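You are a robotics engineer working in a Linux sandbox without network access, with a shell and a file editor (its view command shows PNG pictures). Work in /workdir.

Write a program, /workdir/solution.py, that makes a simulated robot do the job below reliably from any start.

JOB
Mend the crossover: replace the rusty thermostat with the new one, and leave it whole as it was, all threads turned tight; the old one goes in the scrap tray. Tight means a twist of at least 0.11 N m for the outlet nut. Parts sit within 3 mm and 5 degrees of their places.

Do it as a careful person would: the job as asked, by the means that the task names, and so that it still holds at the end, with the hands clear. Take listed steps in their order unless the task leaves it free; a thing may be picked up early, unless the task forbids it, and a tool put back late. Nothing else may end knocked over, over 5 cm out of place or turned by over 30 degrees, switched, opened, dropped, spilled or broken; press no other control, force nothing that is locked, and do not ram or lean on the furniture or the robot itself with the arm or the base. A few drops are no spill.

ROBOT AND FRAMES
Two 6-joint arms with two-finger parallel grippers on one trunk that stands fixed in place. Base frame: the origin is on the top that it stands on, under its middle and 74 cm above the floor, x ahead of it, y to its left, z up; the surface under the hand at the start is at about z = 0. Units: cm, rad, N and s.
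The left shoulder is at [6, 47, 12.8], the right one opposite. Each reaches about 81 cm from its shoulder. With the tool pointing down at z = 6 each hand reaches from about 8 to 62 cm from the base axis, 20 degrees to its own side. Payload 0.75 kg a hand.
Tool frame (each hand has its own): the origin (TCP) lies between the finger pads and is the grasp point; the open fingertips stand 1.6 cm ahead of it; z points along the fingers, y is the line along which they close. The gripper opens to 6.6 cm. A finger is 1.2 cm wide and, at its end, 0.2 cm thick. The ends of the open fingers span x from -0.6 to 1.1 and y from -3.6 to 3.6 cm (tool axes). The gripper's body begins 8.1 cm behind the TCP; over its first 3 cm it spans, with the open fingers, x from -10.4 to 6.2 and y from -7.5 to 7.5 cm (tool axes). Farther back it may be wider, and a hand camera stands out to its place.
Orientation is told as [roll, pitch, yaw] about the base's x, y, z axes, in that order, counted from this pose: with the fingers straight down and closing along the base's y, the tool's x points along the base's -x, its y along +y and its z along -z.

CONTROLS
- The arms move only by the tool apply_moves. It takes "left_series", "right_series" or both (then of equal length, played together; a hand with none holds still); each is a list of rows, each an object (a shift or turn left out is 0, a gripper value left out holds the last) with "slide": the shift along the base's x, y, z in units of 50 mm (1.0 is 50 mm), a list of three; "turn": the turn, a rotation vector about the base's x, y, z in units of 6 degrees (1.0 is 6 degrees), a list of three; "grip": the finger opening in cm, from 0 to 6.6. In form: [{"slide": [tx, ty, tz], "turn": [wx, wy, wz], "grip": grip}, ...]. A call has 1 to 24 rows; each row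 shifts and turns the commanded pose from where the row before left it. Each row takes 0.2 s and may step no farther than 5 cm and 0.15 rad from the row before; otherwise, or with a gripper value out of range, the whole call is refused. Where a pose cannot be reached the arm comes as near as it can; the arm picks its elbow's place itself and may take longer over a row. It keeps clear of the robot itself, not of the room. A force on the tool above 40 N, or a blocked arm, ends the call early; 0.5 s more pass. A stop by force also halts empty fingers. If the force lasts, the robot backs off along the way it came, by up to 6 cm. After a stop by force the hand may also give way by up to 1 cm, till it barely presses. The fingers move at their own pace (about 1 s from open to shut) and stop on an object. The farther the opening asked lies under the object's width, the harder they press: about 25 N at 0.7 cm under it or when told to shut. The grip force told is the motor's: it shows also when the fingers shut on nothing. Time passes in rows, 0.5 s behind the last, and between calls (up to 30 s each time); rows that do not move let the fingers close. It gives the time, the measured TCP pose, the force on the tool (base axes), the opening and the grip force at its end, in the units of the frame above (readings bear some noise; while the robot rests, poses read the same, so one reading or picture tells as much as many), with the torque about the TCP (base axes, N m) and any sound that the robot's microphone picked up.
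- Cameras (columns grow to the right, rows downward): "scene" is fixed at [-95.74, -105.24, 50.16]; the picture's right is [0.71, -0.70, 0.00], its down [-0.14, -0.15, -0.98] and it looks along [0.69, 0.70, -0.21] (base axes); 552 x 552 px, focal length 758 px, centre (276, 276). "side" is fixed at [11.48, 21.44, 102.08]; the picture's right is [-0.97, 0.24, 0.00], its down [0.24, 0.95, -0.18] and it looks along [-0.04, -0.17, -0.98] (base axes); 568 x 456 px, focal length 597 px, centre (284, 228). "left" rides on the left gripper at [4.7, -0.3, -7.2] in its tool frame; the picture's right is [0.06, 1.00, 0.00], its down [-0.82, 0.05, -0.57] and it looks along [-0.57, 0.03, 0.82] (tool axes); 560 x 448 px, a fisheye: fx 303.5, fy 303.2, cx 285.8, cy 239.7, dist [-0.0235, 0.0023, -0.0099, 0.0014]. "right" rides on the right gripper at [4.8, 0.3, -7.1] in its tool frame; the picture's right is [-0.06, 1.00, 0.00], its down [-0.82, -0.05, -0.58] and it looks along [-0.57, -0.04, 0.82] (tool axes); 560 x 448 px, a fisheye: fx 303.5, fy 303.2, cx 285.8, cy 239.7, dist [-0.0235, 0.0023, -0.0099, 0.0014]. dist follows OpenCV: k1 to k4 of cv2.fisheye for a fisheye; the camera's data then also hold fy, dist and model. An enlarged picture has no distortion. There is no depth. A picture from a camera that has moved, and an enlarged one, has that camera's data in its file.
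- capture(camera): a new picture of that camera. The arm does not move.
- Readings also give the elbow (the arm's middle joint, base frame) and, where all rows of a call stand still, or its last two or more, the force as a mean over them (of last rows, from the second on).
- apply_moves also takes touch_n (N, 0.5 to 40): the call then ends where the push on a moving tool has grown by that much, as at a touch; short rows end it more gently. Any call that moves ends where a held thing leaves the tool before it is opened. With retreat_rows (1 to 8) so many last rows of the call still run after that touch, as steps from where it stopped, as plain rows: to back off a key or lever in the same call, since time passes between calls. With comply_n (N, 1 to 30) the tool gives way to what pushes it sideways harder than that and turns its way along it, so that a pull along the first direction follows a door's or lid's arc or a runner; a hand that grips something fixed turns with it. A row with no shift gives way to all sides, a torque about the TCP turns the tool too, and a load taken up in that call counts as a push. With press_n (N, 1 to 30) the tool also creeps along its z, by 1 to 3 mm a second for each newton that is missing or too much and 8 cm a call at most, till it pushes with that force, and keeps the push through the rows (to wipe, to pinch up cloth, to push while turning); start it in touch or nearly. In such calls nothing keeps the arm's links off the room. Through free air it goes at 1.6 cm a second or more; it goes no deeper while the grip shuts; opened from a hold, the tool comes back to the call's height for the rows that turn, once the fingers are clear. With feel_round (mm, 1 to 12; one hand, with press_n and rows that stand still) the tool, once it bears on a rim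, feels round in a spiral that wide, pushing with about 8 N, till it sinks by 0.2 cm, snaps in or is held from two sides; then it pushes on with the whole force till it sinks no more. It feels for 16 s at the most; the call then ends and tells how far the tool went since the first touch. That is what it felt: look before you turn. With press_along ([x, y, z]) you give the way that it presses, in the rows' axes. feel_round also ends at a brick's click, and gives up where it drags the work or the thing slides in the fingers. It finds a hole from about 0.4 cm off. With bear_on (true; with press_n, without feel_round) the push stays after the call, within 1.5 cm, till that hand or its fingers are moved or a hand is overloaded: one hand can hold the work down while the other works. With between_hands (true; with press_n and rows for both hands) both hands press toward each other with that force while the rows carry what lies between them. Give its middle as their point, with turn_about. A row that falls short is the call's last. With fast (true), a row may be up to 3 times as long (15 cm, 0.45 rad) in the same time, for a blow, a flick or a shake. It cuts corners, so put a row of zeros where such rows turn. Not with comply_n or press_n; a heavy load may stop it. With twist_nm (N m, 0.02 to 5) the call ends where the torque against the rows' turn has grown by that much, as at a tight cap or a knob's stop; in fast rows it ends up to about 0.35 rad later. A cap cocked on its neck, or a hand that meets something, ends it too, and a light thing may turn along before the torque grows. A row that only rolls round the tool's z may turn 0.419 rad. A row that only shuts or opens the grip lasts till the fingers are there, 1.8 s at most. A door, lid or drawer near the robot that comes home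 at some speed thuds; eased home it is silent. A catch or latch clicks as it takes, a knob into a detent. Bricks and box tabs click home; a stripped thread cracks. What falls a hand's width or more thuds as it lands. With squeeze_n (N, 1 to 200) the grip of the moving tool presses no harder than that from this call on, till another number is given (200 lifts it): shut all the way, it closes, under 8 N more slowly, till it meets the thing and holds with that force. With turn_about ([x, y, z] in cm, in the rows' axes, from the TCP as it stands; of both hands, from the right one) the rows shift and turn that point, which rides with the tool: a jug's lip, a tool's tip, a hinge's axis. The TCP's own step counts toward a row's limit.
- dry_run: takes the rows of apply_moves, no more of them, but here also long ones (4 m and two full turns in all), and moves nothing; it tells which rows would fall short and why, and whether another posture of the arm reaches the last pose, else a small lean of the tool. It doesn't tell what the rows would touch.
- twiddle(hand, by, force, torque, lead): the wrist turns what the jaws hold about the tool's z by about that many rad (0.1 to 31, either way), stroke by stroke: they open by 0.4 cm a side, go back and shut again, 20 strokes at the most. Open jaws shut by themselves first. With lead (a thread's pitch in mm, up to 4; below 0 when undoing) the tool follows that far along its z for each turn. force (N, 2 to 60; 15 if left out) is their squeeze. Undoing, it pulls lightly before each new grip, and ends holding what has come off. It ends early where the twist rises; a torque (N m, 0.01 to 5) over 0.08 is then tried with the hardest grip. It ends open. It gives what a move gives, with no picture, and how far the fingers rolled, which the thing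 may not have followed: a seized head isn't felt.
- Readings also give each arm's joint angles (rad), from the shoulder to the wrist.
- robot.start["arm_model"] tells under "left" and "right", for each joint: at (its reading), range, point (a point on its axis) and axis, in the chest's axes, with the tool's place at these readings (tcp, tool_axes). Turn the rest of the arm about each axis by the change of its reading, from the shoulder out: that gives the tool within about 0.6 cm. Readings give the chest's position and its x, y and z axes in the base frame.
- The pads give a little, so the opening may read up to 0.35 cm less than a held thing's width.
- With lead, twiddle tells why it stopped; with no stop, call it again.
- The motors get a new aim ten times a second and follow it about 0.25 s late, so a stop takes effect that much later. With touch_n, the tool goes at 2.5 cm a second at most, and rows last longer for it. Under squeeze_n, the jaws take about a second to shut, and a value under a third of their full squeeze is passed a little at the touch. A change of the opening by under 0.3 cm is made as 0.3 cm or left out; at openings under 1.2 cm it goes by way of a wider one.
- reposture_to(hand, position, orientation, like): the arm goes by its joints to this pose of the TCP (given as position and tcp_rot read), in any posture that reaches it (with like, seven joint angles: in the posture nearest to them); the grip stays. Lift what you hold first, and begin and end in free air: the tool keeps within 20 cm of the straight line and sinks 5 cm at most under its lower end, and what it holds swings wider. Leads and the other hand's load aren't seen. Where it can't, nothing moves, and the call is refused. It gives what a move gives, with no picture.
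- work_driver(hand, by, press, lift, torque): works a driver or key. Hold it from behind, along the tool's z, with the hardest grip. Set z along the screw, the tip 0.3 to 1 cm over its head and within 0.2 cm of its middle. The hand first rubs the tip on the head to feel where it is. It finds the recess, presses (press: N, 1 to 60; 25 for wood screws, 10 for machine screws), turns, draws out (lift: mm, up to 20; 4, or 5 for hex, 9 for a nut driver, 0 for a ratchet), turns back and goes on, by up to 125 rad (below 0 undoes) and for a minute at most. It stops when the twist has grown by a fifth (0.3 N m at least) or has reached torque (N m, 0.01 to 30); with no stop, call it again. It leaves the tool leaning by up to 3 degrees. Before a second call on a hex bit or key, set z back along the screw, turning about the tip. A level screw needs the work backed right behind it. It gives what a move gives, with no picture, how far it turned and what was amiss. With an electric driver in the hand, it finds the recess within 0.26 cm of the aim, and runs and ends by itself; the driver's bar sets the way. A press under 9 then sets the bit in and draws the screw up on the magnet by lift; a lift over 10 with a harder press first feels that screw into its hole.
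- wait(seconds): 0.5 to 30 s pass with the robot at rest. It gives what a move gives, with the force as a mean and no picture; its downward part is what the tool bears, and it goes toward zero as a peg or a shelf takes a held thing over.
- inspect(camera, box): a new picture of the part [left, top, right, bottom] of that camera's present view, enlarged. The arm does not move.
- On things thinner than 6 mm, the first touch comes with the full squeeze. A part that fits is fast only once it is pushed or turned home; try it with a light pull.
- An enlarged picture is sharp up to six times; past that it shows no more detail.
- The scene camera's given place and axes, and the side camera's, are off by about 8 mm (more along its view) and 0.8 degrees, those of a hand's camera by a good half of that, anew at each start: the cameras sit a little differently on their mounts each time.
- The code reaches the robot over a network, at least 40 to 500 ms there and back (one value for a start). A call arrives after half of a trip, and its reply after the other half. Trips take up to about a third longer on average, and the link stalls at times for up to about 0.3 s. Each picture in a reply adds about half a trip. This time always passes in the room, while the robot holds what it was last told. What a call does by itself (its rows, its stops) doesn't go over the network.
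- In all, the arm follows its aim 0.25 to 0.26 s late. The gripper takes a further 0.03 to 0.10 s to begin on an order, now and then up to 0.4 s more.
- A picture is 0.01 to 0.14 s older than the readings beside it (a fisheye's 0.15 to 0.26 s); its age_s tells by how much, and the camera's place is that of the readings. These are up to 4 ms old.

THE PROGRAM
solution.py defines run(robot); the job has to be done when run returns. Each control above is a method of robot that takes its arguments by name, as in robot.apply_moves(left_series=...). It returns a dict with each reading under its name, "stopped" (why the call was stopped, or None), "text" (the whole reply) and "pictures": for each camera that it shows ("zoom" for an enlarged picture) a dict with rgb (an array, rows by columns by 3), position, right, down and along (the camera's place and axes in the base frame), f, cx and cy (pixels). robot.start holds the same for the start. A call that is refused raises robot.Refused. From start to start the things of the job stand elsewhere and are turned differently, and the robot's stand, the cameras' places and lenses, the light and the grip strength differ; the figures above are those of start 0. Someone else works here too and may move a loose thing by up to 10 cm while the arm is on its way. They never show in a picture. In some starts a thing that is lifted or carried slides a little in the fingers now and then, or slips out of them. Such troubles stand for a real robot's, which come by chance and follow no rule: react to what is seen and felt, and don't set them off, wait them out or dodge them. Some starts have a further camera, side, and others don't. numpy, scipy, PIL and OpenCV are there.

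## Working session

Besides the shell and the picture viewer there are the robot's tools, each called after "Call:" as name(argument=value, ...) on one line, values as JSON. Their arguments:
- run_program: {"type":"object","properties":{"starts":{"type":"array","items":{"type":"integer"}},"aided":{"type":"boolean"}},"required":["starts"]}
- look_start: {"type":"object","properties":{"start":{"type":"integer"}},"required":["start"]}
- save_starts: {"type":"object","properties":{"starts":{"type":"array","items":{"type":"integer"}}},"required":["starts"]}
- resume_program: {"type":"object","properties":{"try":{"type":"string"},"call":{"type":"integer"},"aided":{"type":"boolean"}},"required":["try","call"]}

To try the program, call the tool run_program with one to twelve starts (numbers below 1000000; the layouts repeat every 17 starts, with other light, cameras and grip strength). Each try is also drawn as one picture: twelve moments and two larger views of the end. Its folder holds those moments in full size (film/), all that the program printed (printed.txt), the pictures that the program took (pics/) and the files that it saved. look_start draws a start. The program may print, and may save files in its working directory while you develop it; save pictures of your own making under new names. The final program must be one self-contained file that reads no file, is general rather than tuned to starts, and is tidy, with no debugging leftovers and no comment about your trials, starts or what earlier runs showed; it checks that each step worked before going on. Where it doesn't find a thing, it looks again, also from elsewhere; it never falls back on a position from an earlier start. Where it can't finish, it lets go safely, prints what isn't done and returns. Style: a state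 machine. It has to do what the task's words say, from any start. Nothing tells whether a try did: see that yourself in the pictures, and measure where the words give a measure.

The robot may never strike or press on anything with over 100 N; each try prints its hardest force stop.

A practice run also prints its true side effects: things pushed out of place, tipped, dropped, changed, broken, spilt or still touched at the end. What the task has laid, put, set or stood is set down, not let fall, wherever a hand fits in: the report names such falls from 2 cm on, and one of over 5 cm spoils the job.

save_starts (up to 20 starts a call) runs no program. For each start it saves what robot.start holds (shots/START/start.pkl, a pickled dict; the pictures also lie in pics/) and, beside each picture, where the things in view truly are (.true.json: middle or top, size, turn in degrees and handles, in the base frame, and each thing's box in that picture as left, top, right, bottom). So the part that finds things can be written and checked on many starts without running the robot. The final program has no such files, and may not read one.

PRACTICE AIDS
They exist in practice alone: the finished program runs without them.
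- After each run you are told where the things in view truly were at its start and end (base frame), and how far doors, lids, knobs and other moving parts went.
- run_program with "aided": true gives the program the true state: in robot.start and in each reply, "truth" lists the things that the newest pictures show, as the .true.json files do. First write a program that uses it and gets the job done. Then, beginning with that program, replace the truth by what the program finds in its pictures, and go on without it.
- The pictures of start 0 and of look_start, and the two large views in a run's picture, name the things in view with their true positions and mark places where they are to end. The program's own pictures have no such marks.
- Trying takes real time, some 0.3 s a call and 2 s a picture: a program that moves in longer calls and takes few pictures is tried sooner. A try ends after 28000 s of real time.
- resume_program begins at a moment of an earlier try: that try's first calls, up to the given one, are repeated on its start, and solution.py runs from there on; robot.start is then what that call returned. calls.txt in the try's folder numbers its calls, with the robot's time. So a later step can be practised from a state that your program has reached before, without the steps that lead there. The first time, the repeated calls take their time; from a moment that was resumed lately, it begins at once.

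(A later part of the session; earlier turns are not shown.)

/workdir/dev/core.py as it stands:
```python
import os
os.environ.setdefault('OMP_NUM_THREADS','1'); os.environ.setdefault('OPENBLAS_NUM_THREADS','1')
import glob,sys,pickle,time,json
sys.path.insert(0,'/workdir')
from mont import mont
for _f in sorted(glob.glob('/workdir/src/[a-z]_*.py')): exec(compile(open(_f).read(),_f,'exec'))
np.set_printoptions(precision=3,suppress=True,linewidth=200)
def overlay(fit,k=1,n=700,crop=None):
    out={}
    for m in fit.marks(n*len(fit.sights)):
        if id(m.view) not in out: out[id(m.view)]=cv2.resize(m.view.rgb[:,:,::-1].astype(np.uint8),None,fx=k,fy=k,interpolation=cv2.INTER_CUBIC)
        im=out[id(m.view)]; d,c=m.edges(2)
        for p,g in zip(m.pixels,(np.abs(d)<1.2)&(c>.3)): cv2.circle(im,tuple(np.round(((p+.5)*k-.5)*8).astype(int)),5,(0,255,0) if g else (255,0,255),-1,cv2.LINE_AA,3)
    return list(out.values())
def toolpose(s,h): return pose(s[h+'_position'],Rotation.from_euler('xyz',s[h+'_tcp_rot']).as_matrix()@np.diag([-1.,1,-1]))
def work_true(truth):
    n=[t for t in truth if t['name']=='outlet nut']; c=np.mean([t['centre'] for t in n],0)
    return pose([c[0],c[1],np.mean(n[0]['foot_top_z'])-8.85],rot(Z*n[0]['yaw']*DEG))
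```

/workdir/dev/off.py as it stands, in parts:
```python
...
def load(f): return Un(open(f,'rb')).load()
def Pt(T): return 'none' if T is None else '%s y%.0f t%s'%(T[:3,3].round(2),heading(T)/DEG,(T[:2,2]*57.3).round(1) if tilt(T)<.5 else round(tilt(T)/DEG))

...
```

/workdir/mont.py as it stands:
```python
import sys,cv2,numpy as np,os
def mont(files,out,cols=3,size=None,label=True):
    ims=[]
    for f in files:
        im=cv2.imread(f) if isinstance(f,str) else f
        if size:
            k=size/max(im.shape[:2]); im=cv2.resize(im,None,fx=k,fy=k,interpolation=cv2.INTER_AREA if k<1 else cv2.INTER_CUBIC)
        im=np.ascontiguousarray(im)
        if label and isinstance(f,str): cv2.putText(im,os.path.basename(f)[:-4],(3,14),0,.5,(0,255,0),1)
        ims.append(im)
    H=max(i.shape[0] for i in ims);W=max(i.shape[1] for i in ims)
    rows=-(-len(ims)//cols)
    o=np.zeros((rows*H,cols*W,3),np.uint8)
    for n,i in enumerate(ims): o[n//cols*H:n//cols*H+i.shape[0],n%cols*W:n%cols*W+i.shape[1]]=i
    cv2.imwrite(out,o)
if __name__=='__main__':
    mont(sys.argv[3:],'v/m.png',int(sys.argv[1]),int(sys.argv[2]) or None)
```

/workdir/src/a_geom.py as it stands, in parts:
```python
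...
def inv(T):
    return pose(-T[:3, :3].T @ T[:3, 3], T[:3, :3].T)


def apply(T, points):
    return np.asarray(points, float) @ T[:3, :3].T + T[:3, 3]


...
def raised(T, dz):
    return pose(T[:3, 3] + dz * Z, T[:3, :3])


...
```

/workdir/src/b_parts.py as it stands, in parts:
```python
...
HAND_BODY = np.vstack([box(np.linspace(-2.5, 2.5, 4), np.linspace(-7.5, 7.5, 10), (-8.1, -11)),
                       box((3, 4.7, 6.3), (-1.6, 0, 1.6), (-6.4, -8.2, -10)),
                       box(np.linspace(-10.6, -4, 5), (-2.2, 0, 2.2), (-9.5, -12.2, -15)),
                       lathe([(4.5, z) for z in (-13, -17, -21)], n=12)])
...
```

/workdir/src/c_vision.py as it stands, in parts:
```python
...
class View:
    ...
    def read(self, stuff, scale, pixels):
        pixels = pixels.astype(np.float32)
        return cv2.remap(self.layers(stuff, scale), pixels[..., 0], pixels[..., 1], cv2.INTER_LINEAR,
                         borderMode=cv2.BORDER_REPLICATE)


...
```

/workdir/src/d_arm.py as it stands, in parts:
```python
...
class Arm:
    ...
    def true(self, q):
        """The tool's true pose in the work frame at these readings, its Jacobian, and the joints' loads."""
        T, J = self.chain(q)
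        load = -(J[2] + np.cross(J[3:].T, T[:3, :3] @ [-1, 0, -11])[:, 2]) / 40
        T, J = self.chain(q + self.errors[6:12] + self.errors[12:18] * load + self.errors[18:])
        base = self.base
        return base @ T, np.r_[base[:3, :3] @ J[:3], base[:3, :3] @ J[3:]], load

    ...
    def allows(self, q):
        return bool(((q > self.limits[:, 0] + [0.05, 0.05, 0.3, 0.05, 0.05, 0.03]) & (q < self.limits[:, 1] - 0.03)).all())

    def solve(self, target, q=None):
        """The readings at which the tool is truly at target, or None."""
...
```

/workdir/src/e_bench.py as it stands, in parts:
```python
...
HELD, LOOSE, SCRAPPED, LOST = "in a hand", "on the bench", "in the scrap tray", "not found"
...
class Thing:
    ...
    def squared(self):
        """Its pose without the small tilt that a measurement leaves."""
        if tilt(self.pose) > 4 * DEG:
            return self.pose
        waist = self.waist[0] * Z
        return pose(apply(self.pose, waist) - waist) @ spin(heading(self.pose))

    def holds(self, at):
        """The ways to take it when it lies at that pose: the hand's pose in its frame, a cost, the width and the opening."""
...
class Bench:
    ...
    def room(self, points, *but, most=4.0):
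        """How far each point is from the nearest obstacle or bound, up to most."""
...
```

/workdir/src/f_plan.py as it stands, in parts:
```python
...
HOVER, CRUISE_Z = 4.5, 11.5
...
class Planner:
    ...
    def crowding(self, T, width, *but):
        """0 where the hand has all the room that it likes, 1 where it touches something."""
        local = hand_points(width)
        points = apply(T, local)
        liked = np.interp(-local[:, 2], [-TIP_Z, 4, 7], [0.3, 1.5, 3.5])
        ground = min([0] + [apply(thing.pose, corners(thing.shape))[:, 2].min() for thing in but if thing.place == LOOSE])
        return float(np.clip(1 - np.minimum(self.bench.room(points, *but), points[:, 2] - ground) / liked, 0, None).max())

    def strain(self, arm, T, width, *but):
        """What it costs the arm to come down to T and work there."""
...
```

```bash
cd /workdir && cat src/e_bench.py src/b_parts.py; cat dev/off.py dev/t22.py dev/lg.sh
```

```text
# ---------------------------------------------------------------- what is known of the bench

SEATED, THREADED = "home in its place", "on its thread, but not tight"
ASKEW, ASTRAY = "at its place, but not home", "elsewhere on top of the crossover"
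HELD, LOOSE, SCRAPPED, LOST = "in a hand", "on the bench", "in the scrap tray", "not found"
LEVELS = (0, 1, 2, 3.2, 5.3, FACE_Z, SEAT_Z)
LYING = 25 * DEG
PITCH, THREAD_TURNS, NUT_GRIP_Z = 0.125, 6.0, 0.4


@dataclass(eq=False)
class Thing:
    name: str
    shape: list
    folds: int                  # it looks the same so many times in a turn
    seat: np.ndarray = None     # its pose in the whole crossover
    grasps: list = ()           # poses of the hand in its own frame, each with a cost
    width: float = 0.0          # what the jaws read on it
    gap: float = 0.0            # how far they open around it
    waist: tuple = (0.0, 0.0)   # height and width at which it is taken when it lies over
    clear: float = 0.0          # how high over its seat it is free of the crossover
    mouth: float = 0.0          # how high over its seat the close fit begins
    snug: float = 0.0           # how far off the axis it can be in that fit
    topple: float = 0.0         # from what tilt it falls upright when it is let go
    clarity: float = 0.55       # the least share of its edges that a picture shows
    place: str = LOST
    pose: np.ndarray = None
    arm: Arm = None             # the arm that holds it,
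    held: np.ndarray = None     # and its pose in that hand
    made_out: bool = True       # whether it was seen there
    nearer: float = 1.0         # its true distance over the one that its size in a picture tells
    turns: float = 0.0          # of a nut: how far it is from tight
    leads: tuple = ()           # of one that is lost: spots to look at, each with whether to look from afar

    @property
    def mounted(self):
        return self.place in (SEATED, THREADED, ASKEW, ASTRAY)

    @property
    def radius(self):
        return np.linalg.norm(corners(self.shape)[:, :2], axis=1).max()

    @property
    def middle(self):
        return apply(self.pose, self.shape[0].middle)

    @property
    def downs(self):
        """The ways in which it can lie, without those that look alike."""
        return [-Z] + [down for down in rests(self.shape)[1:] if self.seat is not None
                       and (down[2] > 0.99 or np.arctan2(down[1], down[0]) % (2 * np.pi) < 2 * np.pi / self.folds)]

    def lose(self):
        self.place, self.leads = LOST, ((self.middle, False), (self.middle, True))

    def topples(self):
        """Whether it falls from its pose into another, which is then taken for its pose."""
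        down = max(rests(self.shape), key=lambda down: -self.pose[2, :3] @ down)
        if -self.pose[2, :3] @ down > np.cos(10 * DEG):
            return False
        self.pose = pose(self.pose[:3, 3] * [1, 1, 0]) @ laid(self.shape, self.pose, down)
        return True

    def alike(self, T):
        return [T @ spin(2 * np.pi * k / self.folds) for k in range(self.folds)]

    def squared(self):
        """Its pose without the small tilt that a measurement leaves."""
        if tilt(self.pose) > 4 * DEG:
            return self.pose
        waist = self.waist[0] * Z
        return pose(apply(self.pose, waist) - waist) @ spin(heading(self.pose))

    def holds(self, at):
        """The ways to take it when it lies at that pose: the hand's pose in its frame, a cost, the width and the opening."""
        if tilt(at) < LYING:
            return [(T @ grasp, cost, self.width, self.gap) for grasp, cost in self.grasps for T in self.alike(HERE)]
        height, width = self.waist
        frame = pose(apply(at, height * Z)) @ spin(np.arctan2(at[1, 2], at[0, 2]))
        depth = min(0.7, frame[2, 3] - 0.45)
        return [(inv(at) @ frame @ hand_at((0, 0, 0), yaw, way * lean * DEG) @ pose((-TIP_X, 0, depth)),
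                 abs(lean - min((tilt(at) - self.topple) / DEG / 2, 40)) / 2.5, width, min(width + 1.6, OPEN))
                for yaw, way in ((0, 1), (np.pi, -1)) for lean in (-10, 0, 10, 20, 30, 40)]

    def holds_well(self):
        """Whether it lies in the hand about as one of its grasps has it."""
        misses = [between(T @ grasp @ TIP, inv(self.held) @ TIP) for grasp, _ in self.grasps for T in self.alike(HERE)]
        return self.made_out and any(norm(miss[:2]) < 0.3 + 0.1 * self.radius and abs(miss[2]) < 0.3 + 0.1 * self.radius
                   and norm(miss[3:5]) < 8 * DEG for miss in misses)

    def off_seat(self):
        """How far its middle is beside and above its place in the crossover, and by what angles it is tilted and turned."""
        miss = (self.pose - self.seat) @ [0, 0, self.waist[0], 1]
        turned = wrap(heading(self.pose) - heading(self.seat), 2 * np.pi / self.folds)
        return norm(miss[:2]), miss[2], tilt(self.pose), abs(turned)

    def sits_well(self):
        aside, above, tilted, turned = self.off_seat()
        return aside < max(self.snug + 0.05, 0.3 * (self.shape is NUT)) and above < 0.25 and tilted * self.radius < 0.12 and (turned < 4 * DEG or self.shape in (NUT, RING))


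def leaning(tip, yaw, cost=0.0):
    """Grasps with the middle of the pads at tip: upright, or leaning to gain reach or room."""
    return [(hand_at(tip, yaw, lean * DEG) @ pose(-TIP_X * X), cost + abs(lean) / 12) for lean in (0, 10, -10, 20, -20)]


def make_nut(side):
    seat = pose((side * STUD_X, 0, SEAT_Z)) @ spin(30 * DEG)
    return Thing("outlet nut", NUT, 6, seat, [(hand_at((0, 0, 0.55), 0), 0)], width=1.2, gap=2.4, waist=(0.65, 1.45),
                 clear=0.95, mouth=1.05, snug=0.16, topple=35 * DEG, clarity=0.6, nearer=0.985, place=SEATED, pose=seat)


def make_outlet():
    seat = pose(FACE_Z * Z)
    return Thing("water outlet", OUTLET, 1, seat, leaning((0, 0, 1.9), 90 * DEG), width=4.88, gap=OPEN, waist=(2.6, 4.88),
                 clear=2.25, mouth=2.25, snug=0.2, topple=20 * DEG, clarity=0.5, place=SEATED, pose=seat)


def make_ring():
    seat = pose(6.85 * Z)
    return Thing("seal ring", RING, 2, seat, leaning((0, 2.4, 0.5), 0) + leaning((0, 2.4, 0.5), np.pi), width=0.48, gap=1.25,
                 waist=(0.5, 5.2), clear=2.2, mouth=0.15, snug=0.1, topple=45 * DEG, place=SEATED, pose=seat)


def make_thermostat(name, shape, place):
    seat = pose(4.2 * Z)
    return Thing(name, shape, 2, seat, leaning((0, 0, 3.45), 0), width=1.2, gap=2.6, waist=(2.57, 5.3),
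                 clear=2.8, mouth=0.3, snug=0.12, topple=6 * DEG, clarity=0.43, place=place, pose=seat if place == SEATED else None)


class Bench:
    """The things, where they are, and how much room there is between them."""

    def __init__(self):
        self.nuts, self.outlet, self.ring = [make_nut(1), make_nut(-1)], make_outlet(), make_ring()
        self.old, self.new = make_thermostat("rusty thermostat", RUSTY, SEATED), make_thermostat("new thermostat", SHINY, LOST)
        self.tray, self.holder = Thing("scrap tray", TRAY, 2), Thing("holder", HOLDER, 4)
        self.leaflet, self.mast = Thing("leaflet", LEAFLET, 1), Thing("mast", MAST, 1)
        self.stack = [self.old, self.new, self.ring, self.outlet]
        self.things = self.nuts + self.stack + [self.tray, self.holder, self.leaflet, self.mast]
        self.grid = self.free = self.top = self.bounds = None

    def lost(self):
        return [thing for thing in self.stack + self.nuts + [self.tray] if thing.place == LOST]

    def parts(self, *but):
        return [(thing.shape, thing.arm.pose @ thing.held if thing.place == HELD else thing.pose)
                for thing in self.things if thing.place != LOST and thing not in but]

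    def others(self, *but):
        return [(CROSSOVER, HERE)] + self.parts(*but)

    def obstacles(self, *but):
        return self.others(*but) + ([] if self.mast.place == LOST else [(TRUNK, self.mast.pose)])

    def in_hand(self, arm):
        return next((thing for thing in self.things if thing.place == HELD and thing.arm is arm), None)

    def room(self, points, *but, most=4.0):
        """How far each point is from the nearest obstacle or bound, up to most."""
        room = np.minimum(within(self.bounds, points), most)
        for shape, T in self.obstacles(*but):
            local = apply(inv(T), points)
            for solid in solids(shape):
                near = np.linalg.norm(local - solid.middle, axis=1) < solid.radius + most
                if near.any():
                    room[near] = np.minimum(room[near], (local[near] @ solid.planes[:, :3].T + solid.planes[:, 3]).max(1))
        return room

    def chart_free(self, shots):
        """Charts the bare bench. Beyond its outline and the robot's own space there may be a wall."""
        chart = Chart(shots, self.obstacles(), (0, 0), 45, 1)
        self.grid, self.free = chart.grid, chart.level("bench", 0)[0] > 0.55
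        surely = self.grid[cv2.erode(self.free.astype(np.uint8), np.ones((5, 5)), borderValue=0) > 0]
        own = apply(self.mast.pose, box((-15, 50), (-47, 47), [0]))
        self.top, self.bounds = ConvexHull(surely[:, :2]), ConvexHull(np.r_[surely, own][:, :2])

    def bare_around(self, *but):
        """For each point of the grid: how far around it the bench is bare."""
        room = cv2.distanceTransform(self.free.astype(np.uint8), cv2.DIST_L2, 5)
        for height in (0.5, 2.6):
            room = np.minimum(room, self.room(self.grid.reshape(-1, 3) + height * Z, *but, most=8.0).reshape(room.shape))
        return room

    def is_bare(self, spot, thing, shot):
        """Whether the shot shows nothing in the way of setting the thing down there. If it does, the spot is given up."""
        chart = Chart([shot], self.obstacles(), spot, thing.radius + 1, 0.3)
        bench, seen = chart.level("bench", 0)
        covered = (bench < 0.3) & (seen > 0.99) & (np.linalg.norm(chart.grid - spot * [1, 1, 0], axis=2) < thing.radius + 1)
        if covered.sum() * chart.step ** 2 > 0.8:
            self.free &= np.linalg.norm(self.grid - chart.grid[covered].mean(0), axis=2) > 4
            return False
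        return True

    def see(self, thing, shot, slack):
        """Measures a thing that should be within about slack of where it was. Returns whether it is there.

        The size of a small thing tells its distance but roughly, so along the line of sight it stays near where it was.
        """
        tipping = 0.2 * slack if thing.place not in (LOOSE, SCRAPPED) else 0.015 if tilt(thing.pose) < 4 * DEG else 0.1
        turning = 1e-4 if thing is self.ring else min(slack / thing.radius, 0.25)
        rising = 0.002 if thing.place == SEATED and thing is self.old else slack if thing.place == HELD else min(slack, 0.25)
        fit = measure(thing.shape, thing.pose, [slack, slack, rising, tipping, tipping, turning], [shot], self.others(thing))
        if not fit.found(thing.clarity):
            return False
        middle, spread = thing.waist[0] * Z, np.array([slack / 2, slack / 2, rising])
        sight = apply(fit.pose, middle) - shot.camera[:3, 3]
        seen = fit.pose if thing.mounted else pose(sight * (thing.nearer - 1)) @ fit.pose
        way, moved = unit(sight) / spread, (apply(seen, middle) - apply(thing.pose, middle)) / spread
        sureness = 400 * thing.radius / norm(sight) ** 2
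        thing.pose = pose(-unit(sight) * (way @ moved) / (way @ way + sureness ** 2)) @ seen
        return True

    def find(self, thing, shots, middle=0 * Z, half=45, fallen=False, leads=3):
        """Searches a square of the bench for a thing; one that may have fallen can lie on other things, too.

        Returns whether it was found. If not, so many of the best guesses are noted as leads.
        """
        step, fits = float(np.clip(thing.radius / 6, 0.3, 1.5)), []
        count = 12 if thing.radius < 10 else 36
        for guesses in self.guesses(thing, shots, middle, half, step, count, fallen):
            near = sorted(shots, key=lambda shot: shot.distance(apply(guesses[0], corners(thing.shape))))[:3]

            def tried(guess, seeds):
                tipping = 0.15 if fallen or tilt(guess) > LYING else 0.02
                return measure(thing.shape, guess, [step, step, 0.5, tipping, tipping, 2 / count], near, self.others(thing), seeds)

            fit = max((tried(guess, 1) for guess in guesses), key=lambda fit: fit.evidence() * (1 - 0.025 * tilt(fit.pose) ** 2))
            turns = np.arange(6 * fallen) / 6 * 2 * np.pi / thing.folds
            fits.append(max([fit] + [tried(fit.pose @ spin(turn), 2) for turn in turns], key=Fit.evidence))
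            if fits[-1].found(thing.clarity + 0.25):
                break
        found = [fit for fit in fits if fit.found(max(thing.clarity, 0.55))]
        if not found:
            thing.leads += tuple((apply(fit.pose, thing.shape[0].middle), False) for fit in fits[:leads])
            return False
        thing.pose = max(found, key=Fit.evidence).pose
        if thing is self.ring and tilt(thing.pose) > np.pi / 2:
            thing.pose = thing.pose @ pose(Z, rot(X * np.pi))
        thing.place = self.place_of(thing)
        return True

    def guesses(self, thing, shots, middle, half, step, count, fallen):
        """Groups of poses that the colours in the shots suggest. Bright metal on the crossover's face has to be tried out."""
        misleading = {thing.shape[0].stuff, "paper"} | (set() if fallen else {"metal", "black", "brass", "rust", None})
        known = [([solid for solid in solids(shape) if solid.stuff in misleading], T) for shape, T in self.obstacles(thing)]
        chart = Chart(shots, known, middle, half, step)
        lies, possible = [], []
        for level in LEVELS if fallen else [0]:
            under = chart.grid.reshape(-1, 3) + (level - 0.3) * Z
            borne = (within(self.top, under) > 0) & (level == 0 or self.room(under, thing) < thing.radius / 2)
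            for down in thing.downs * bool(borne.any()):
                for k in range(count // thing.folds if abs(down[2]) > 0.99 else count):
                    lies.append(raised(spin(2 * np.pi * k / count) @ laid(thing.shape, HERE, down), level))
                    possible.append(borne.reshape(chart.grid.shape[:2]))
        if fallen and norm(middle[:2] - thing.seat[:2, 3]) < 6:
            yield [raised(thing.seat, height) for height in np.arange(0, thing.clear, 0.7)]
        yield from chart.places(thing.shape, lies, 4, np.array(possible))
        if fallen and thing is self.new and thing.pose is not None and norm(middle[:2]) < 10:
            face = box(np.arange(-5, 5.1, 1.25), np.arange(-3, 3.1, 1.2), [FACE_Z])
            yield [pose(point) @ spin(heading(thing.pose)) for point in face]

    def place_of(self, thing):
        """What the pose at which a thing was found means for the job."""
        middle = apply(thing.pose, thing.waist[0] * Z)
        if thing is self.old and self.tray.place != LOST and (np.abs(apply(inv(self.tray.pose), middle)) < (7, 6, 4)).all():
            return SCRAPPED
        if thing.seat is None or norm(middle[:2]) > 8 or middle[2] < 6:
            return LOOSE
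        aside, above, tilted, _ = thing.off_seat()
        thing.turns = float(np.clip(above / PITCH, 0, THREAD_TURNS))
        return ASKEW if aside < 0.4 and tilted < 15 * DEG else ASTRAY


# ---------------------------------------------------------------- the parts
# The work frame lies on the bench under the bore: x runs through the studs, y the way the spout leans.

STUD_X, STUD_Z, FACE_Z, SEAT_Z = 5.6, 9.23, 7.0, 8.3
HERE = np.eye(4)


def flange(bottom, top):
    return np.vstack([lathe([(r, bottom), (r, top - 0.08), (r - 0.08, top)], x, 0, n)
                      for r, x, n in ((3.49, 0, 48), (1.19, STUD_X, 24), (1.19, -STUD_X, 24))])


def crossover_shape():
    def bolt(x, y, z):
        return Solid(lathe([(0.48, z), (0.48, z + 0.25), (0.39, z + 0.32)], x, y, 16), "metal")

    shape = [Solid(box((-16, 16), (-5, 6.97), (0, 1.0)), "wood"),
             Solid(lathe([(2.72, 1), (2.72, 5.79)]), "metal"), Solid(flange(5.8, FACE_Z), "metal", hollow=True),
             Rim(circle(2.75, FACE_Z + 0.01))]
    for side in (-1, 1):
        foot = [lathe([(1.39, 1), (1.39, 2.06)], side * x, y, 24) for x in (11.46, 13.38) for y in (-1.2, 3.98)]
        section = circle(1.55, 0, n=24)[:, [2, 0, 1]]
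        shape += [Solid(np.vstack(foot), "metal"),
                  Solid(lathe([(2.09, 2), (2.09, 4.5), (1.5, 5.35)], side * 12.41, 1.4), "metal"),
                  Solid(np.vstack([section + [0, 0.12, 3.74], section + [side * 12.41, 1.4, 3.91]]), "metal", shown=0),
                  Solid(lathe([(0.375, FACE_Z), (0.375, 9.03), (0.28, STUD_Z)], side * STUD_X, 0, 16), "black"),
                  bolt(side * 6.91, -3.86, 1.02), bolt(side * 6.91, 5.82, 1.02),
                  bolt(side * 12.42, -1.52, 2.06), bolt(side * 12.42, 4.47, 2.06)]
    return shape


SPOUT = pose((0, 0.04, 3.085), rot(-X * 0.619))
CROSSOVER = crossover_shape()
OUTLET = [Solid(flange(0, 1.28), "black"),
          Solid(lathe([(2.45, 1.2), (2.45, 3.19), (2.28, 3.7), (1.9, 4.25)]), "black"),
          Solid(apply(SPOUT, lathe([(1.64, 0), (1.64, 5.66)])), "black"),
          Solid(apply(SPOUT, lathe([(1.71, 5.13), (1.71, 5.33)])), "black"),
          Rim(circle(0.49, 1.28, STUD_X, n=16)), Rim(circle(0.49, 1.28, -STUD_X, n=16))]
NUT = [Solid(lathe([(0.845, 0), (0.845, 0.13)]), "brass"),
       Solid(lathe([(0.765, 0.08), (0.765, 1.1)], n=6), "brass", creases=True), Rim(circle(0.395, 1.1), "brass")]
RING = [Solid(lathe([(2.66, 0), (2.66, 1.0)], n=40), "red"), Rim(circle(2.13, 1.0), "red"), Rim(circle(2.13, 0), "red", -Z)]
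TRAY = [Solid(np.vstack([lathe([(1.2, 0), (1.2, 3.4)], x, y, 16) for x in (-6.3, 6.3) for y in (-5.3, 5.3)]), "red", hollow=True)]
HOLDER = [Solid(box((-4, 4), (-4, 4), (0, 3.2)), "wood", creases=True)]
LEAFLET = [Solid(np.vstack([box((-21, 21), (-9.65, -9.4), [0]), box((-21, 21), (-3.75, -3.5), [10])]), "paper"),
           Solid(np.vstack([box((-21.1, 21.1), (-4.3, 8.4), [9.3]), box((-21.1, 21.1), [6], [26.5])]), "paper", shown=0),
           Solid(np.vstack([box((-20.8, 20.8), (-9.3, 9.65), [0]), box((-20.8, 20.8), (-3.5, 8.4), [10])]), "paper", shown=0)]
WHOLE = CROSSOVER + [Solid(solid.points + FACE_Z * Z, solid.stuff) for solid in solids(OUTLET)]


def thermostat_shape(stuff, relief):
    bridge = np.vstack([box((-x, x), (-0.6, 0.6), [z]) for x, z in ((1.5, 3.1), (1.3, 4.4), (0.8, 4.8))])
    return [Solid(lathe([(2.7, 2.5), (2.7, 2.65)], n=40), stuff), Solid(bridge, stuff, creases=True, shown=relief),
            Solid(lathe([(1.8, 2.65), (1.7, 3.1)]), stuff, creases=True, shown=relief),
            Solid(lathe([(0.75, 0), (1.4, 0.3), (1.4, 0.5)]), None),
            Solid(lathe([(1.42, 0.45), (1.42, 2.5)], n=16), stuff, shown=0)]


RUSTY, SHINY = thermostat_shape("rust", 0.3), thermostat_shape("metal", 1.0)


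def finger_shape(side):
    def section(z, grown=0.0):
        up = (TIP_Z - z) / 5.225
        return box((TIP_X - 0.5 - 1.87 * up - grown, TIP_X + 0.5 + 1.01 * up + grown),
                   side * np.array([0.527 * up - 0.008 - grown, 0.165 + 2.396 * up + grown]), [z])

    return [Solid(np.vstack([section(TIP_Z), section(-2.6)]), "black"),
            Solid(np.vstack([section(-2.4, 0.05), section(-4.6, 0.6), section(-4.6, 0.6) - 3.5 * Z]), "black", shown=0)]


TIP_X, TIP_Z = 0.35, 1.6
FINGERS = {side: finger_shape(side) for side in (-1, 1)}
HAND_BODY = np.vstack([box(np.linspace(-2.5, 2.5, 4), np.linspace(-7.5, 7.5, 10), (-8.1, -11)),
                       box((3, 4.7, 6.3), (-1.6, 0, 1.6), (-6.4, -8.2, -10)),
                       box(np.linspace(-10.6, -4, 5), (-2.2, 0, 2.2), (-9.5, -12.2, -15)),
                       lathe([(4.5, z) for z in (-13, -17, -21)], n=12)])
MAST = [Solid(lathe([(5, 0), (5, 4.05)]), "metal", creases=True), Solid(lathe([(3.4, 4), (3.4, 10)]), "black", shown=0),
        Solid(np.vstack([circle(1.65, 10, -0.2), circle(1.65, 50, -12.3)]), "black")]
TRUNK = [Solid(np.vstack([circle(2.2, 10, 0.4), circle(2.2, 50, -12)]), "black")] + [
    Solid(points + [6, y, 0], "black") for y in (-47, 47)
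    for points in (box((-24, 12), (-12, 12), (0, 1)), lathe([(11, 0), (11, 3)]), lathe([(7.5, 0), (7.5, 19)]))]
exec(open('/workdir/dev/core.py').read())
class Rec: pass
REC=Rec()
class Un(pickle.Unpickler):
    def persistent_load(s,k): return eval(k)
def load(f): return Un(open(f,'rb')).load()
def Pt(T): return 'none' if T is None else '%s y%.0f t%s'%(T[:3,3].round(2),heading(T)/DEG,(T[:2,2]*57.3).round(1) if tilt(T)<.5 else round(tilt(T)/DEG))

_vi=View.__init__
def _i(v,p,n=None):
    v.p=p
    if n is not None: _vi(v,p,n)
View.__init__=_i
def _ss(s,d):
    s.__dict__.update(d)
    if not hasattr(s.view,'rgb'): _vi(s.view,s.view.p,np.vstack([apply(T,sh[0].core(.5,.7)) for sh,T,_ in s.fingers]))
Shot.__setstate__=_ss
exec(open('/workdir/dev/off.py').read())
job,W=load(sorted(glob.glob('/workdir/runs/031_start134/s/*_job.pkl'))[-1]); b=job.bench; t=b.nuts[0]; print(Pt(t.pose))
for arm in job.arms: print([(arm.solve(T) is not None,round(job.plan.crowding(T,gap,t),2),round(min(99,job.plan.strain(arm,T,gap,t)),1)) for g,c,w,gap in t.holds(t.squared()) for T in [t.squared()@g]])
#!/bin/bash
# lg.sh RUN FROM TO
grep -v ' loc ' /workdir/runs/$1/dev.txt | sed 's/^\[\([0-9]*\) [0-9]*\] */\1 /; s/  */ /g' | awk -v a=$2 -v b=$3 '$1>=a && $1<=b' | awk '$2=="roll"{printf "R%s/%s/%s ",$3,$5,$7; next} $2=="grip"{printf "G%s ",$4; next} $2=="align"{printf "a%s ",$3; next} {print}' | cut -c1-${4:-220}
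```

```bash
cd /workdir && cat > dev/t22.py <<'E'
exec(open('/workdir/dev/off.py').read())
job,W=load(sorted(glob.glob('/workdir/runs/032_start145/s/*_job.pkl'))[-1]); b=job.bench; t=b.new; print(Pt(t.pose), t.place, Pt(inv(job.arms[0].base)@t.pose)); print('mast',Pt(b.mast.pose))
t.place=LOOSE
for arm in job.arms:
    for g,c,w,gap in t.holds(t.squared()):
        T=t.squared()@g
        al=arm.allows; arm.allows=lambda q:True; q=arm.solve(T); arm.allows=al
        overhead = np.vstack([apply(raised(T, height), HAND_BODY) for height in np.linspace(HOVER, max(22 - T[2, 3], HOVER), 4)])
        print(arm.name, None if q is None else q.round(2), q is not None and arm.allows(q), round(job.plan.crowding(T,gap,t),2), b.room(overhead,t).min().round(1), round(min(99,job.plan.strain(arm,T,gap,t)),1))
print(arm.limits)
E
python3 dev/t22.py; grep '# \|!' runs/032_start145/dev.txt | cut -c1-150 | head -40; ls runs/032_start145
```

```text
[ 31.33 -16.1    0.42] y106 t[-1.7 -0.4] on the bench [  0.22 -33.82   0.17] y24 t[-0.6  2. ]
mast [ -1.91 -10.39   1.03] y81 t[0.1 0.1]
left None False 1.03 -0.1 99
left None False 1.05 -0.2 99
left None False 1.04 -0.1 99
left None False 1.05 -0.2 99
left None False 1.04 -0.1 99
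left None False 1.05 -0.2 99
left None False 1.02 -0.1 99
left None False 1.16 -0.6 99
left None False 1.03 -0.1 99
left None False 1.04 -0.1 99
right [ 1.99 -0.53  2.71 -0.03  0.98  1.55] True 1.03 -0.1 99
right [ 2.04 -0.53  2.71 -0.03  0.98 -1.55] True 1.05 -0.2 99
right [ 1.75 -0.5   2.71  0.18  1.    1.19] True 1.04 -0.1 99
right [ 2.28 -0.49  2.7  -0.23  1.01 -1.2 ] True 1.05 -0.2 99
right [ 2.24 -0.5   2.7  -0.23  1.01  1.9 ] True 1.04 -0.1 99
right [ 1.8  -0.51  2.71  0.17  1.   -1.91] True 1.05 -0.2 99
right [ 1.54 -0.41  2.69  0.33  1.07  0.89] True 1.02 -0.1 99
right [ 2.48 -0.4   2.68 -0.38  1.07 -0.91] True 1.16 -0.6 99
right [ 2.45 -0.42  2.69 -0.38  1.08  2.2 ] True 1.03 -0.1 99
right [ 1.58 -0.43  2.69  0.34  1.07 -2.22] True 1.04 -0.1 99
[[-3.054  3.054]
 [-1.815  1.222]
 [ 0.035  3.107]
 [-3.054  3.054]
 [-1.833  2.199]
 [-3.054  3.054]]
[2 2] !anchor moved [-0.    0.    0.29]
[4 4] # survey  1 cpu 0
[26 56] # unscrew outlet nut 1 cpu 24
[115 216] # park outlet nut 1 cpu 26
[128 249] # unscrew outlet nut 1 cpu 27
[221 410] # park outlet nut 1 cpu 29
[232 429] # take water outlet 1 cpu 31
[248 463] # park water outlet 1 cpu 34
[258 482] # take seal ring 1 cpu 36
[271 514] # park seal ring 1 cpu 40
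[283 540] # take rusty thermostat 1 cpu 41
[303 581] # scrap rusty thermostat 1 cpu 44
[316 604] # take new thermostat 1 cpu 45
[316 604] !TROUBLE Trouble('no hand can get at the new thermostat') ['take', 'grasp', 'best']
[316 604] # search new thermostat 1 cpu 45
[326 632] # take new thermostat 2 cpu 56
[326 632] !TROUBLE Trouble('no hand can get at the new thermostat') ['take', 'grasp', 'best']
[326 632] # search new thermostat 1 cpu 56
[333 659] # take new thermostat 3 cpu 67
[333 659] !TROUBLE Trouble('no hand can get at the new thermostat') ['take', 'grasp', 'best']
[333 659] # search new thermostat 1 cpu 67
[340 685] # take new thermostat 4 cpu 78
[340 685] !TROUBLE Trouble('no hand can get at the new thermostat') ['take', 'grasp', 'best']
[340 685] # search new thermostat 1 cpu 78
[347 712] # take new thermostat 5 cpu 89
[347 712] !TROUBLE Trouble('no hand can get at the new thermostat') ['take', 'grasp', 'best']
[347 712] # search new thermostat 1 cpu 89
[354 739] # take new thermostat 6 cpu 100
[354 739] !TROUBLE Trouble('no hand can get at the new thermostat') ['take', 'grasp', 'best']
[354 739] # search new thermostat 1 cpu 101
[360 763] # take new thermostat 7 cpu 112
[360 763] !TROUBLE Trouble('no hand can get at the new thermostat') ['take', 'grasp', 'best']
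[360 763] # search new thermostat 1 cpu 112
[367 792] # take new thermostat 8 cpu 123
[367 792] !TROUBLE Trouble('no hand can get at the new thermostat') ['take', 'grasp', 'best']
[367 792] # search new thermostat 1 cpu 124
[374 819] # take new thermostat 9 cpu 135
[374 819] !TROUBLE Trouble('no hand can get at the new thermostat') ['take', 'grasp', 'best']
[374 819] # search new thermostat 1 cpu 135
[381 846] # take new thermostat 10 cpu 146
calls.txt
dev.txt
film
film.png
o
pics
printed.txt
s
shift.txt
solution.py
```

```bash
cd /workdir && ls runs/032_start145/film | head -20; ls runs | grep -i 'start9$\|start111$\|start26$\|start43$'; cat dev/mont.py; python3 - <<'E'
import json,glob
for s in range(36):
    fs=glob.glob(f'/workdir/shots/{s}/pics/*.true.json')
    got=None
    for f in fs:
        d=json.load(open(f))
        d=d if isinstance(d,list) else d.get('things',d)
        for t in (d if isinstance(d,list) else [dict(v,name=k) for k,v in d.items()]):
            if 'new' in t.get('name',''): got=t
    print(s, None if got is None else {k:v for k,v in got.items() if k in('middle','top','turn','tilt')})
E
```

```text
00_0s.png
01_44s.png
02_79s.png
03_119s.png
04_166s.png
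05_208s.png
06_295s.png
07_367s.png
08_505s.png
09_698s.png
10_781s.png
11_894s.png
019_start9
024_start9
025_start9
027_start111
028_start111
0 {'tilt': 0}
1 {'tilt': 0}
2 {'tilt': 0}
3 {'tilt': 0}
4 {'tilt': 0}
5 {'tilt': 0}
6 {'tilt': 0}
7 {'tilt': 60}
8 {'tilt': 0}
9 {'tilt': 0}
10 {'tilt': 0}
11 {'tilt': 0}
12 {'tilt': 0}
13 {'tilt': 0}
14 {'tilt': 0}
15 {'tilt': 0}
16 {'tilt': 60}
17 {'tilt': 0}
18 {'tilt': 0}
19 {'tilt': 0}
20 {'tilt': 0}
21 {'tilt': 0}
22 {'tilt': 0}
23 {'tilt': 0}
24 {'tilt': 60}
25 None
26 {'tilt': 0}
27 {'tilt': 0}
28 {'tilt': 0}
29 {'tilt': 0}
30 {'tilt': 0}
31 {'tilt': 0}
32 {'tilt': 0}
33 {'tilt': 60}
34 {'tilt': 0}
35 {'tilt': 0}cat: dev/mont.py: No such file or directory
```

```bash
cd /workdir && ls . dev; cat mont.py; python3 - <<'E'
import json,glob
for s in range(36):
    fs=glob.glob(f'/workdir/shots/{s}/pics/*.true.json')
    got=None
    for f in fs:
        d=json.load(open(f))
        d=d if isinstance(d,list) else d.get('things',d)
        for t in (d if isinstance(d,list) else [dict(v,name=k) for k,v in d.items()]):
            if 'new' in t.get('name',''): got=t
    if s==0: print(got)
    print(s, None if got is None else [v for k,v in got.items() if 'mid' in k or 'turn' in k or k=='position'], end='; ')
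E
grep '# \|!' runs/028_start111/dev.txt | cut -c1-150 | tail -12; cat runs/028_start111/printed.txt | tail -3
```

```text
.:
__pycache__
build.py
dev
mont.py
pics
runs
shots
solution.py
src
start0
v

dev:
__pycache__
band.py
bench_0.pkl
bench_1.pkl
bench_12.pkl
bench_13.pkl
bench_14.pkl
bench_16.pkl
bench_2.pkl
bench_33.pkl
bench_5.pkl
bench_6.pkl
bench_7.pkl
bench_9.pkl
calib.py
core.py
dims.py
ed.py
exp.py
exp_insert.py
fit1.py
fit2.pkl
fit2.py
fit3.py
fit4.py
follow.log
hook.py
lg.sh
mini.py
nuts0.pkl
nuts1.pkl
off.py
rec.py
shapes.py
st.py
state_empty.pkl
state_empty2.pkl
state_free.pkl
state_free2.pkl
state_mast.pkl
state_near.pkl
state_newhover.pkl
state_nut.pkl
state_nut2.pkl
state_nutsoff.pkl
state_open.pkl
state_open2.pkl
sv_0.pkl
sv_1.pkl
sv_12.pkl
sv_13.pkl
sv_14.pkl
sv_16.pkl
sv_2.pkl
sv_33.pkl
sv_5.pkl
sv_6.pkl
sv_7.pkl
sv_9.pkl
t.py
t10.py
t11.py
t12.py
t13.py
t14.py
t15.py
t16.py
t17.py
t18.py
t19.py
t2.pkl
t2.py
t20.py
t21.py
t22.py
t23.py
t24.py
t3.py
t4.py
t5.py
t6.py
t7.py
t8.py
t9.py
import sys,cv2,numpy as np,os
def mont(files,out,cols=3,size=None,label=True):
    ims=[]
    for f in files:
        im=cv2.imread(f) if isinstance(f,str) else f
        if size:
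            k=size/max(im.shape[:2]); im=cv2.resize(im,None,fx=k,fy=k,interpolation=cv2.INTER_AREA if k<1 else cv2.INTER_CUBIC)
        im=np.ascontiguousarray(im)
        if label and isinstance(f,str): cv2.putText(im,os.path.basename(f)[:-4],(3,14),0,.5,(0,255,0),1)
        ims.append(im)
    H=max(i.shape[0] for i in ims);W=max(i.shape[1] for i in ims)
    rows=-(-len(ims)//cols)
    o=np.zeros((rows*H,cols*W,3),np.uint8)
    for n,i in enumerate(ims): o[n//cols*H:n//cols*H+i.shape[0],n%cols*W:n%cols*W+i.shape[1]]=i
    cv2.imwrite(out,o)
if __name__=='__main__':
    mont(sys.argv[3:],'v/m.png',int(sys.argv[1]),int(sys.argv[2]) or None)
{'name': 'new thermostat', 'centre': [5.1, -14.9, 2.4], 'size': [5.4, 5.4, 4.8], 'yaw': 15.0, 'tilt': 0, 'foot_top_z': [0.0, 4.8]}
0 []; 1 []; 2 []; 3 []; 4 []; 5 []; 6 []; 7 []; 8 []; 9 []; 10 []; 11 []; 12 []; 13 []; 14 []; 15 []; 16 []; 17 []; 18 []; 19 []; 20 []; 21 []; 22 []; 23 []; 24 []; 25 None; 26 []; 27 []; 28 []; 29 []; 30 []; 31 []; 32 []; 33 []; 34 []; 35 []; [306 640] # take seal ring 2 cpu 31
[317 663] # fit seal ring 1 cpu 33
[335 698] # take water outlet 2 cpu 34
[347 725] # fit water outlet 1 cpu 36
[364 757] # take outlet nut 1 cpu 37
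[376 784] # fit outlet nut 1 cpu 38
[390 813] # screw outlet nut 1 cpu 40
[480 970] # take outlet nut 1 cpu 41
[492 1006] # fit outlet nut 1 cpu 42
[506 1038] # screw outlet nut 1 cpu 44
[623 1227] # check  1 cpu 45
[670 1327] # END cpu 49
Done: the new thermostat is in, both nuts are tight, the old one is in the scrap tray.
```

View /workdir/runs/032_start145/film/09_698s.png

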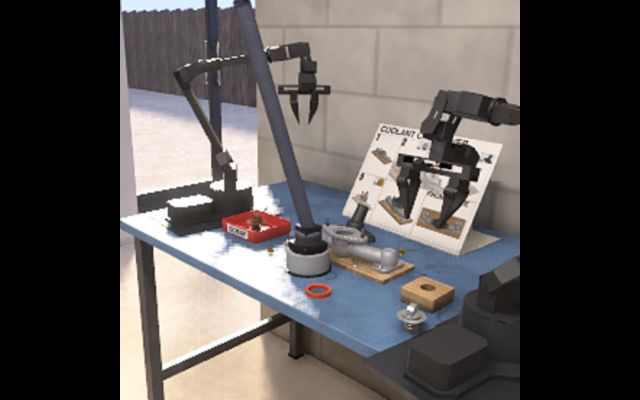

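```bash
cd /workdir && python3 - <<'E'
import json,glob
for s in range(36):
    fs=glob.glob(f'/workdir/shots/{s}/pics/*.true.json')
    got=None
    for f in fs:
        d=json.load(open(f))
        d=d if isinstance(d,list) else d.get('things',d)
        for t in (d if isinstance(d,list) else [dict(v,name=k) for k,v in d.items()]):
            if 'new' in t.get('name',''): got=t
    print(s, None if got is None else got['centre'][:2], end='; ')
E
echo; ls runs/032_start145/pics | tail -12; ls runs/032_start145/s | tail -5; ls runs/032_start145/o | tail -5; cat dev/hook.py
```

```text
0 [5.1, -14.9]; 1 [25.1, -34.3]; 2 [18.8, -18.9]; 3 [21.1, -22.0]; 4 [17.9, -17.6]; 5 [13.9, -21.6]; 6 [20.0, 23.8]; 7 [27.7, -18.8]; 8 [17.3, -20.3]; 9 [20.8, 36.2]; 10 [25.6, -23.3]; 11 [26.4, -23.5]; 12 [25.1, -28.7]; 13 [3.5, -11.5]; 14 [30.1, 19.2]; 15 [25.2, -21.7]; 16 [18.0, 27.7]; 17 [5.1, -14.9]; 18 [25.1, -34.3]; 19 [18.8, -18.9]; 20 [21.1, -22.0]; 21 [17.9, -17.6]; 22 [13.9, -21.6]; 23 [20.0, 23.8]; 24 [27.7, -18.8]; 25 None; 26 [20.8, 36.2]; 27 [25.6, -23.3]; 28 [26.4, -23.5]; 29 [25.1, -28.7]; 30 [3.5, -11.5]; 31 [30.1, 19.2]; 32 [25.2, -21.7]; 33 [18.0, 27.7]; 34 [5.1, -14.9]; 35 [25.1, -34.2]; 
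421_right.json
421_right.png
424_right.json
424_right.png
429_right.json
429_right.png
432_right.json
432_right.png
436_right.json
436_right.png
439_right.json
439_right.png
0374_job.pkl
0381_find.pkl
0381_job.pkl
0388_find.pkl
0388_job.pkl
0306_rus.jpg
0306_scr.jpg
0308_rus.jpg
0308_scr.jpg
0316_rus.jpg
# ---- dev logging
import pickle,io,traceback,json
np.set_printoptions(precision=2,suppress=True,linewidth=200); cv2.setNumThreads(1)
class Rec:
    def __init__(s,robot,first=0):
        s.r=robot; s.start=robot.start; s.Refused=robot.Refused; s.n=first; s.out=open('dev.txt','w'); s.last=dict(robot.start); s.truth=robot.start.get('truth'); s.W=None
    def __getattr__(s,name):
        def f(**k):
            r=getattr(s.r,name)(**k); s.n+=name!='dry_run'; s.last.update(r)
            if r.get('truth'): s.truth=r['truth']
            if r['stopped']: say('!STOP',name,r['stopped'])
            for line in r['text'].split('\n'):
                if name not in('capture','inspect') and not line.startswith(('t:','left_','right_','chest','stops so','left joints','right joints')) and not (r['stopped'] and r['stopped'][:20] in line): say('!TEXT',line)
            return r
        return f
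def say(*a): print('[%d %.0f]'%(REC.n,REC.last.get('t',0)),*a,file=REC.out,flush=True)
def Pt(T): return 'none' if T is None else '%s y%.0f t%s'%(T[:3,3].round(2),heading(T)/DEG,(T[:2,2]*57.3).round(1) if tilt(T)<.5 else round(tilt(T)/DEG))
def tru(thing):
    if REC.W is None or not REC.truth: return ''
    c=[t for t in REC.truth if thing.name[:9] in t['name'] and 'centre' in t]
    if not c or thing.pose is None: return ''
    t=min(c,key=lambda t:norm(apply(inv(REC.W),t['centre'])-thing.pose[:3,3])); p=apply(inv(REC.W),t['centre'])
    return '| T (%.1f %.1f %.1f) y%.0f t%s'%(p[0],p[1],t['foot_top_z'][0]-REC.W[2,3],wrap(t['yaw']*DEG-heading(REC.W))/DEG,t.get('tilt'))
def wrapm(cls,name):
    def deco(g):
        f=getattr(cls,name)
        def h(*a,**k): return g(f,*a,**k)
        h.__name__=name; setattr(cls,name,h)
    return deco
LAST={}; SHORT={eval(k):k.lower() for k in "SEATED THREADED ASKEW ASTRAY HELD LOOSE SCRAPPED LOST".split()}
_measure=measure
def measure(*a,**k):
    LAST['fit']=f=_measure(*a,**k); return f
def draw(fit,name,k=2):
    ms=fit.marks(500*len(fit.sights))
    if not ms: return
    m=ms[-1]; im=cv2.resize(m.view.rgb[:,:,::-1].astype(np.uint8),None,fx=k,fy=k,interpolation=cv2.INTER_CUBIC); d,c=m.edges(2)
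    for p,g in zip(m.pixels,(np.abs(d)<1.2)&(c>.3)): cv2.circle(im,tuple(np.round(((p+.5)*k-.5)*8).astype(int)),5,(0,255,0) if g else (255,0,255),-1,cv2.LINE_AA,3)
    c=((m.pixels.min(0)+m.pixels.max(0))/2*k).astype(int); r=int(max(np.ptp(m.pixels,axis=0).max()*k*.65,110))
    os.makedirs('o',exist_ok=True); cv2.imwrite('o/%04d_%s.jpg'%(REC.n,name),im[max(c[1]-r,0):c[1]+r,max(c[0]-r,0):c[0]+r])
@wrapm(View,'__init__')
def _(f,v,*p): f(v,*p); v.picture=p
View.__reduce__=lambda v:(View,v.picture)
class Pk(pickle.Pickler):
    def persistent_id(s,o):
        if isinstance(o,Rec): return 'REC'
        if isinstance(o,type) and globals().get(o.__name__) is o: return o.__name__
        if type(o) is list:
            for k in ('NUT','RING','OUTLET','TRAY','HOLDER','LEAFLET','MAST','CROSSOVER','RUSTY','SHINY'):
                if globals().get(k) is o: return k
            for k in (-1,1):
                if FINGERS[k] is o: return 'FINGERS[%d]'%k
class Un(pickle.Unpickler):
    def persistent_load(s,k): return eval(k)
def dump(o,name):
    os.makedirs('s',exist_ok=True)
    with open('s/%04d_%s.pkl'%(REC.n,name),'wb') as f: Pk(f).dump(o)
@wrapm(Bench,'see')
def _(f,b,thing,shots,slack,*a):
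    if SAVE: dump((b,thing,shots,slack),'see')
    ok=f(b,thing,shots,slack,*a); fit=LAST['fit']; draw(fit,thing.name[:3])
    say('   see' if ok else '!  UNSEEN',thing.name[:5],SHORT[thing.place],Pt(thing.pose if ok else fit.pose),'m%.2f l%.2f'%(fit.match,fit.likeness),('H%s'%(inv(thing.arm.pose@TIP)@thing.pose)[:3,3] if thing.place==HELD else ''),tru(thing)); return ok
@wrapm(Bench,'find')
def _(f,b,thing,shots,*a,**k):
    a=a+tuple(k.values())
    if len(shots)!=6 or thing is b.new: dump((b,thing,shots,a),'find')
    t=time.process_time(); ok=f(b,thing,shots,*a); say('   find',thing.name[:5],ok,Pt(thing.pose) if ok else [l[0].round() for l in thing.leads],'%.0fs'%(time.process_time()-t),tru(thing)); return ok
@wrapm(Arm,'locate')
def _(f,a,*k):
    P=a.pose; ok=f(a,*k); d=between(P@TIP,a.pose@TIP); say('      loc',a.name[0],int(ok),'tip',tip_of(a.pose),'d',d[:3],(d[3:]/DEG).round(1)); return ok
@wrapm(Arm,'grip')
def _(f,a,*k):
    f(a,*k)
    if k[0]==0: say('     grip',a.name[0],a.width,a.squeeze,'tip',tip_of(a.pose))
@wrapm(Arm,'roll')
def _(f,a,*k):
    f(a,*k)
    if a.shut: say('      roll %.0f w %.2f lag %.2f tq %.2f'%(k[0]/DEG,a.width,abs(a.aim[5]-a.q[5])/DEG,a.torque),tip_of(a.pose))
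@wrapm(Arm,'sink')
def _(f,a,d):
    p=tip_of(a.pose); f(a,d); say('      sink %.2f'%d,tip_of(a.pose)-p)
@wrapm(Arm,'shift')
def _(f,a,j,ax,p,g):
    q=a.q; t=np.linalg.lstsq(a.levers(p)[np.ix_(ax,j)],(g-apply(a.pose,p))[ax],rcond=0.05)[0]; f(a,j,ax,p,g)
    print(json.dumps(dict(n=REC.n,arm=a.name,j=j,t=(t/DEG).round(3).tolist(),got=((a.q-q)/DEG).round(3).tolist(),q=q.round(3).tolist(),shut=a.shut)),file=open('shift.txt','a'))
@wrapm(Arm,'anchor')
def _(f,a):
    p=tip_of(a.pose); f(a)
    if norm(tip_of(a.pose)-p)>0.15: say('!anchor moved',tip_of(a.pose)-p)
@wrapm(Arm,'align')
def _(f,a,p,g,*k):
    n=REC.n; f(a,p,g,*k); say('      align',REC.n-n,(apply(a.pose,p)-g))
@wrapm(Job,'next_state')
def _(f,job): dump((job,REC.W),'job'); return f(job)
@wrapm(Job,'enter')
def _(f,job,state,thing):
    say('#',state.__name__,thing.name if thing else '',job.tries[state,thing],'cpu %.0f'%time.process_time())
    try: f(job,state,thing)
    except Exception as e: say('!TROUBLE',repr(e)[:300],[x.name for x in traceback.extract_tb(e.__traceback__) if len(x.name)>1][1:]); raise
SAVE=True
def run(robot):
    global REC
    if RESUME:
        REC=Rec(robot,int(RESUME[1])); job,REC.W=Un(open('/workdir/runs/%s/s/%04d_job.pkl'%(RESUME[0],REC.n),'rb')).load(); job.tries=Counter()
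        for t,u in zip(sorted(job.bench.things,key=lambda t:t.name),sorted(Bench().things,key=lambda t:t.name)):
            for k,v in vars(u).items():
                if k not in ('place','pose','arm','held','turns','seat','leads'): setattr(t,k,v)
    else:
        REC=Rec(robot); job=Job(REC)
        if REC.truth:
            n=[t for t in REC.truth if t['name']=='outlet nut']; c=np.mean([t['centre'] for t in n],0); REC.W=pose([c[0],c[1],np.mean(n[0]['foot_top_z'])-8.85],rot(Z*n[0]['yaw']*DEG))
    if RESUME and len(RESUME)>2: exec(open(RESUME[2]).read(),dict(globals(),job=job))
    else: job.run()
    say('# END cpu %.0f'%time.process_time())
```

```bash
cd /workdir && grep 'find' runs/032_start145/dev.txt | cut -c1-170 | head -7; for r in 019_start9 025_start9 028_start111; do echo $r; grep 'find' runs/$r/dev.txt | cut -c1-170 | head -4; done; python3 mont.py 3 420 shots/9/pics/000_scene.png shots/26/pics/000_scene.png runs/032_start145/film/00_0s.png
```

```text
[26 56]    find leafl True [-1.62 32.88  1.02] y-5 t[-0.2 -0.3] 4s | T (-1.2 32.5 0.0) y-5 t0
[26 56]    find scrap True [-29.56  -3.41  -0.31] y-0 t[-0.1 -1.4] 1s | T (-29.0 -3.4 0.0) y0 t0
[26 56]    find holde True [26.98 -4.62 -0.25] y90 t[-0.6  0.5] 1s | T (27.0 -4.6 0.0) y0 t0
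[26 56]    find new t True [ 31.   -15.85   0.16] y103 t[0.1 0.3] 9s | T (31.0 -16.0 0.0) y103 t0
[326 632]    find new t True [ 30.89 -16.1    0.38] y106 t[-0.8 -0.1] 10s | T (31.0 -16.0 0.0) y103 t0
[333 659]    find new t True [ 30.95 -16.08   0.35] y106 t[-0.9 -0. ] 10s | T (31.0 -16.0 0.0) y103 t0
[340 685]    find new t True [ 30.89 -16.09   0.38] y107 t[-0.5 -0.2] 10s | T (31.0 -16.0 0.0) y103 t0
019_start9
025_start9
[24 56]    find leafl True [  9.75 -36.28  -1.26] y180 t[0.6 1.2] 2s 
[24 56]    find scrap True [-28.99  -3.49  -0.15] y0 t[-0.  -1.1] 1s | T (-29.1 -3.4 0.0) y0 t0
[24 56]    find holde True [27.3  -4.58 -0.38] y-0 t[-1.   0.4] 0s | T (27.0 -4.6 0.0) y0 t0
[24 56]    find new t True [ 31.42 -16.04  -0.37] y105 t[-0.5  0.3] 1s | T (31.1 -16.0 0.0) y103 t0
028_start111
[26 59]    find leafl True [-1.33 32.47  0.47] y-5 t[ 0. -0.] 1s 
[26 59]    find scrap True [-29.18  -3.35  -0.45] y-180 t[ 1.1 -2.8] 1s | T (-29.1 -3.4 0.0) y0 t0
[26 59]    find holde True [27.31 -4.65 -0.35] y-1 t[-1.2  1. ] 1s | T (27.0 -4.6 0.0) y0 t0
[26 59]    find new t True [ 31.35 -16.08  -0.23] y102 t[-0.7 -0.1] 1s | T (31.1 -16.0 0.0) y103 t0
```

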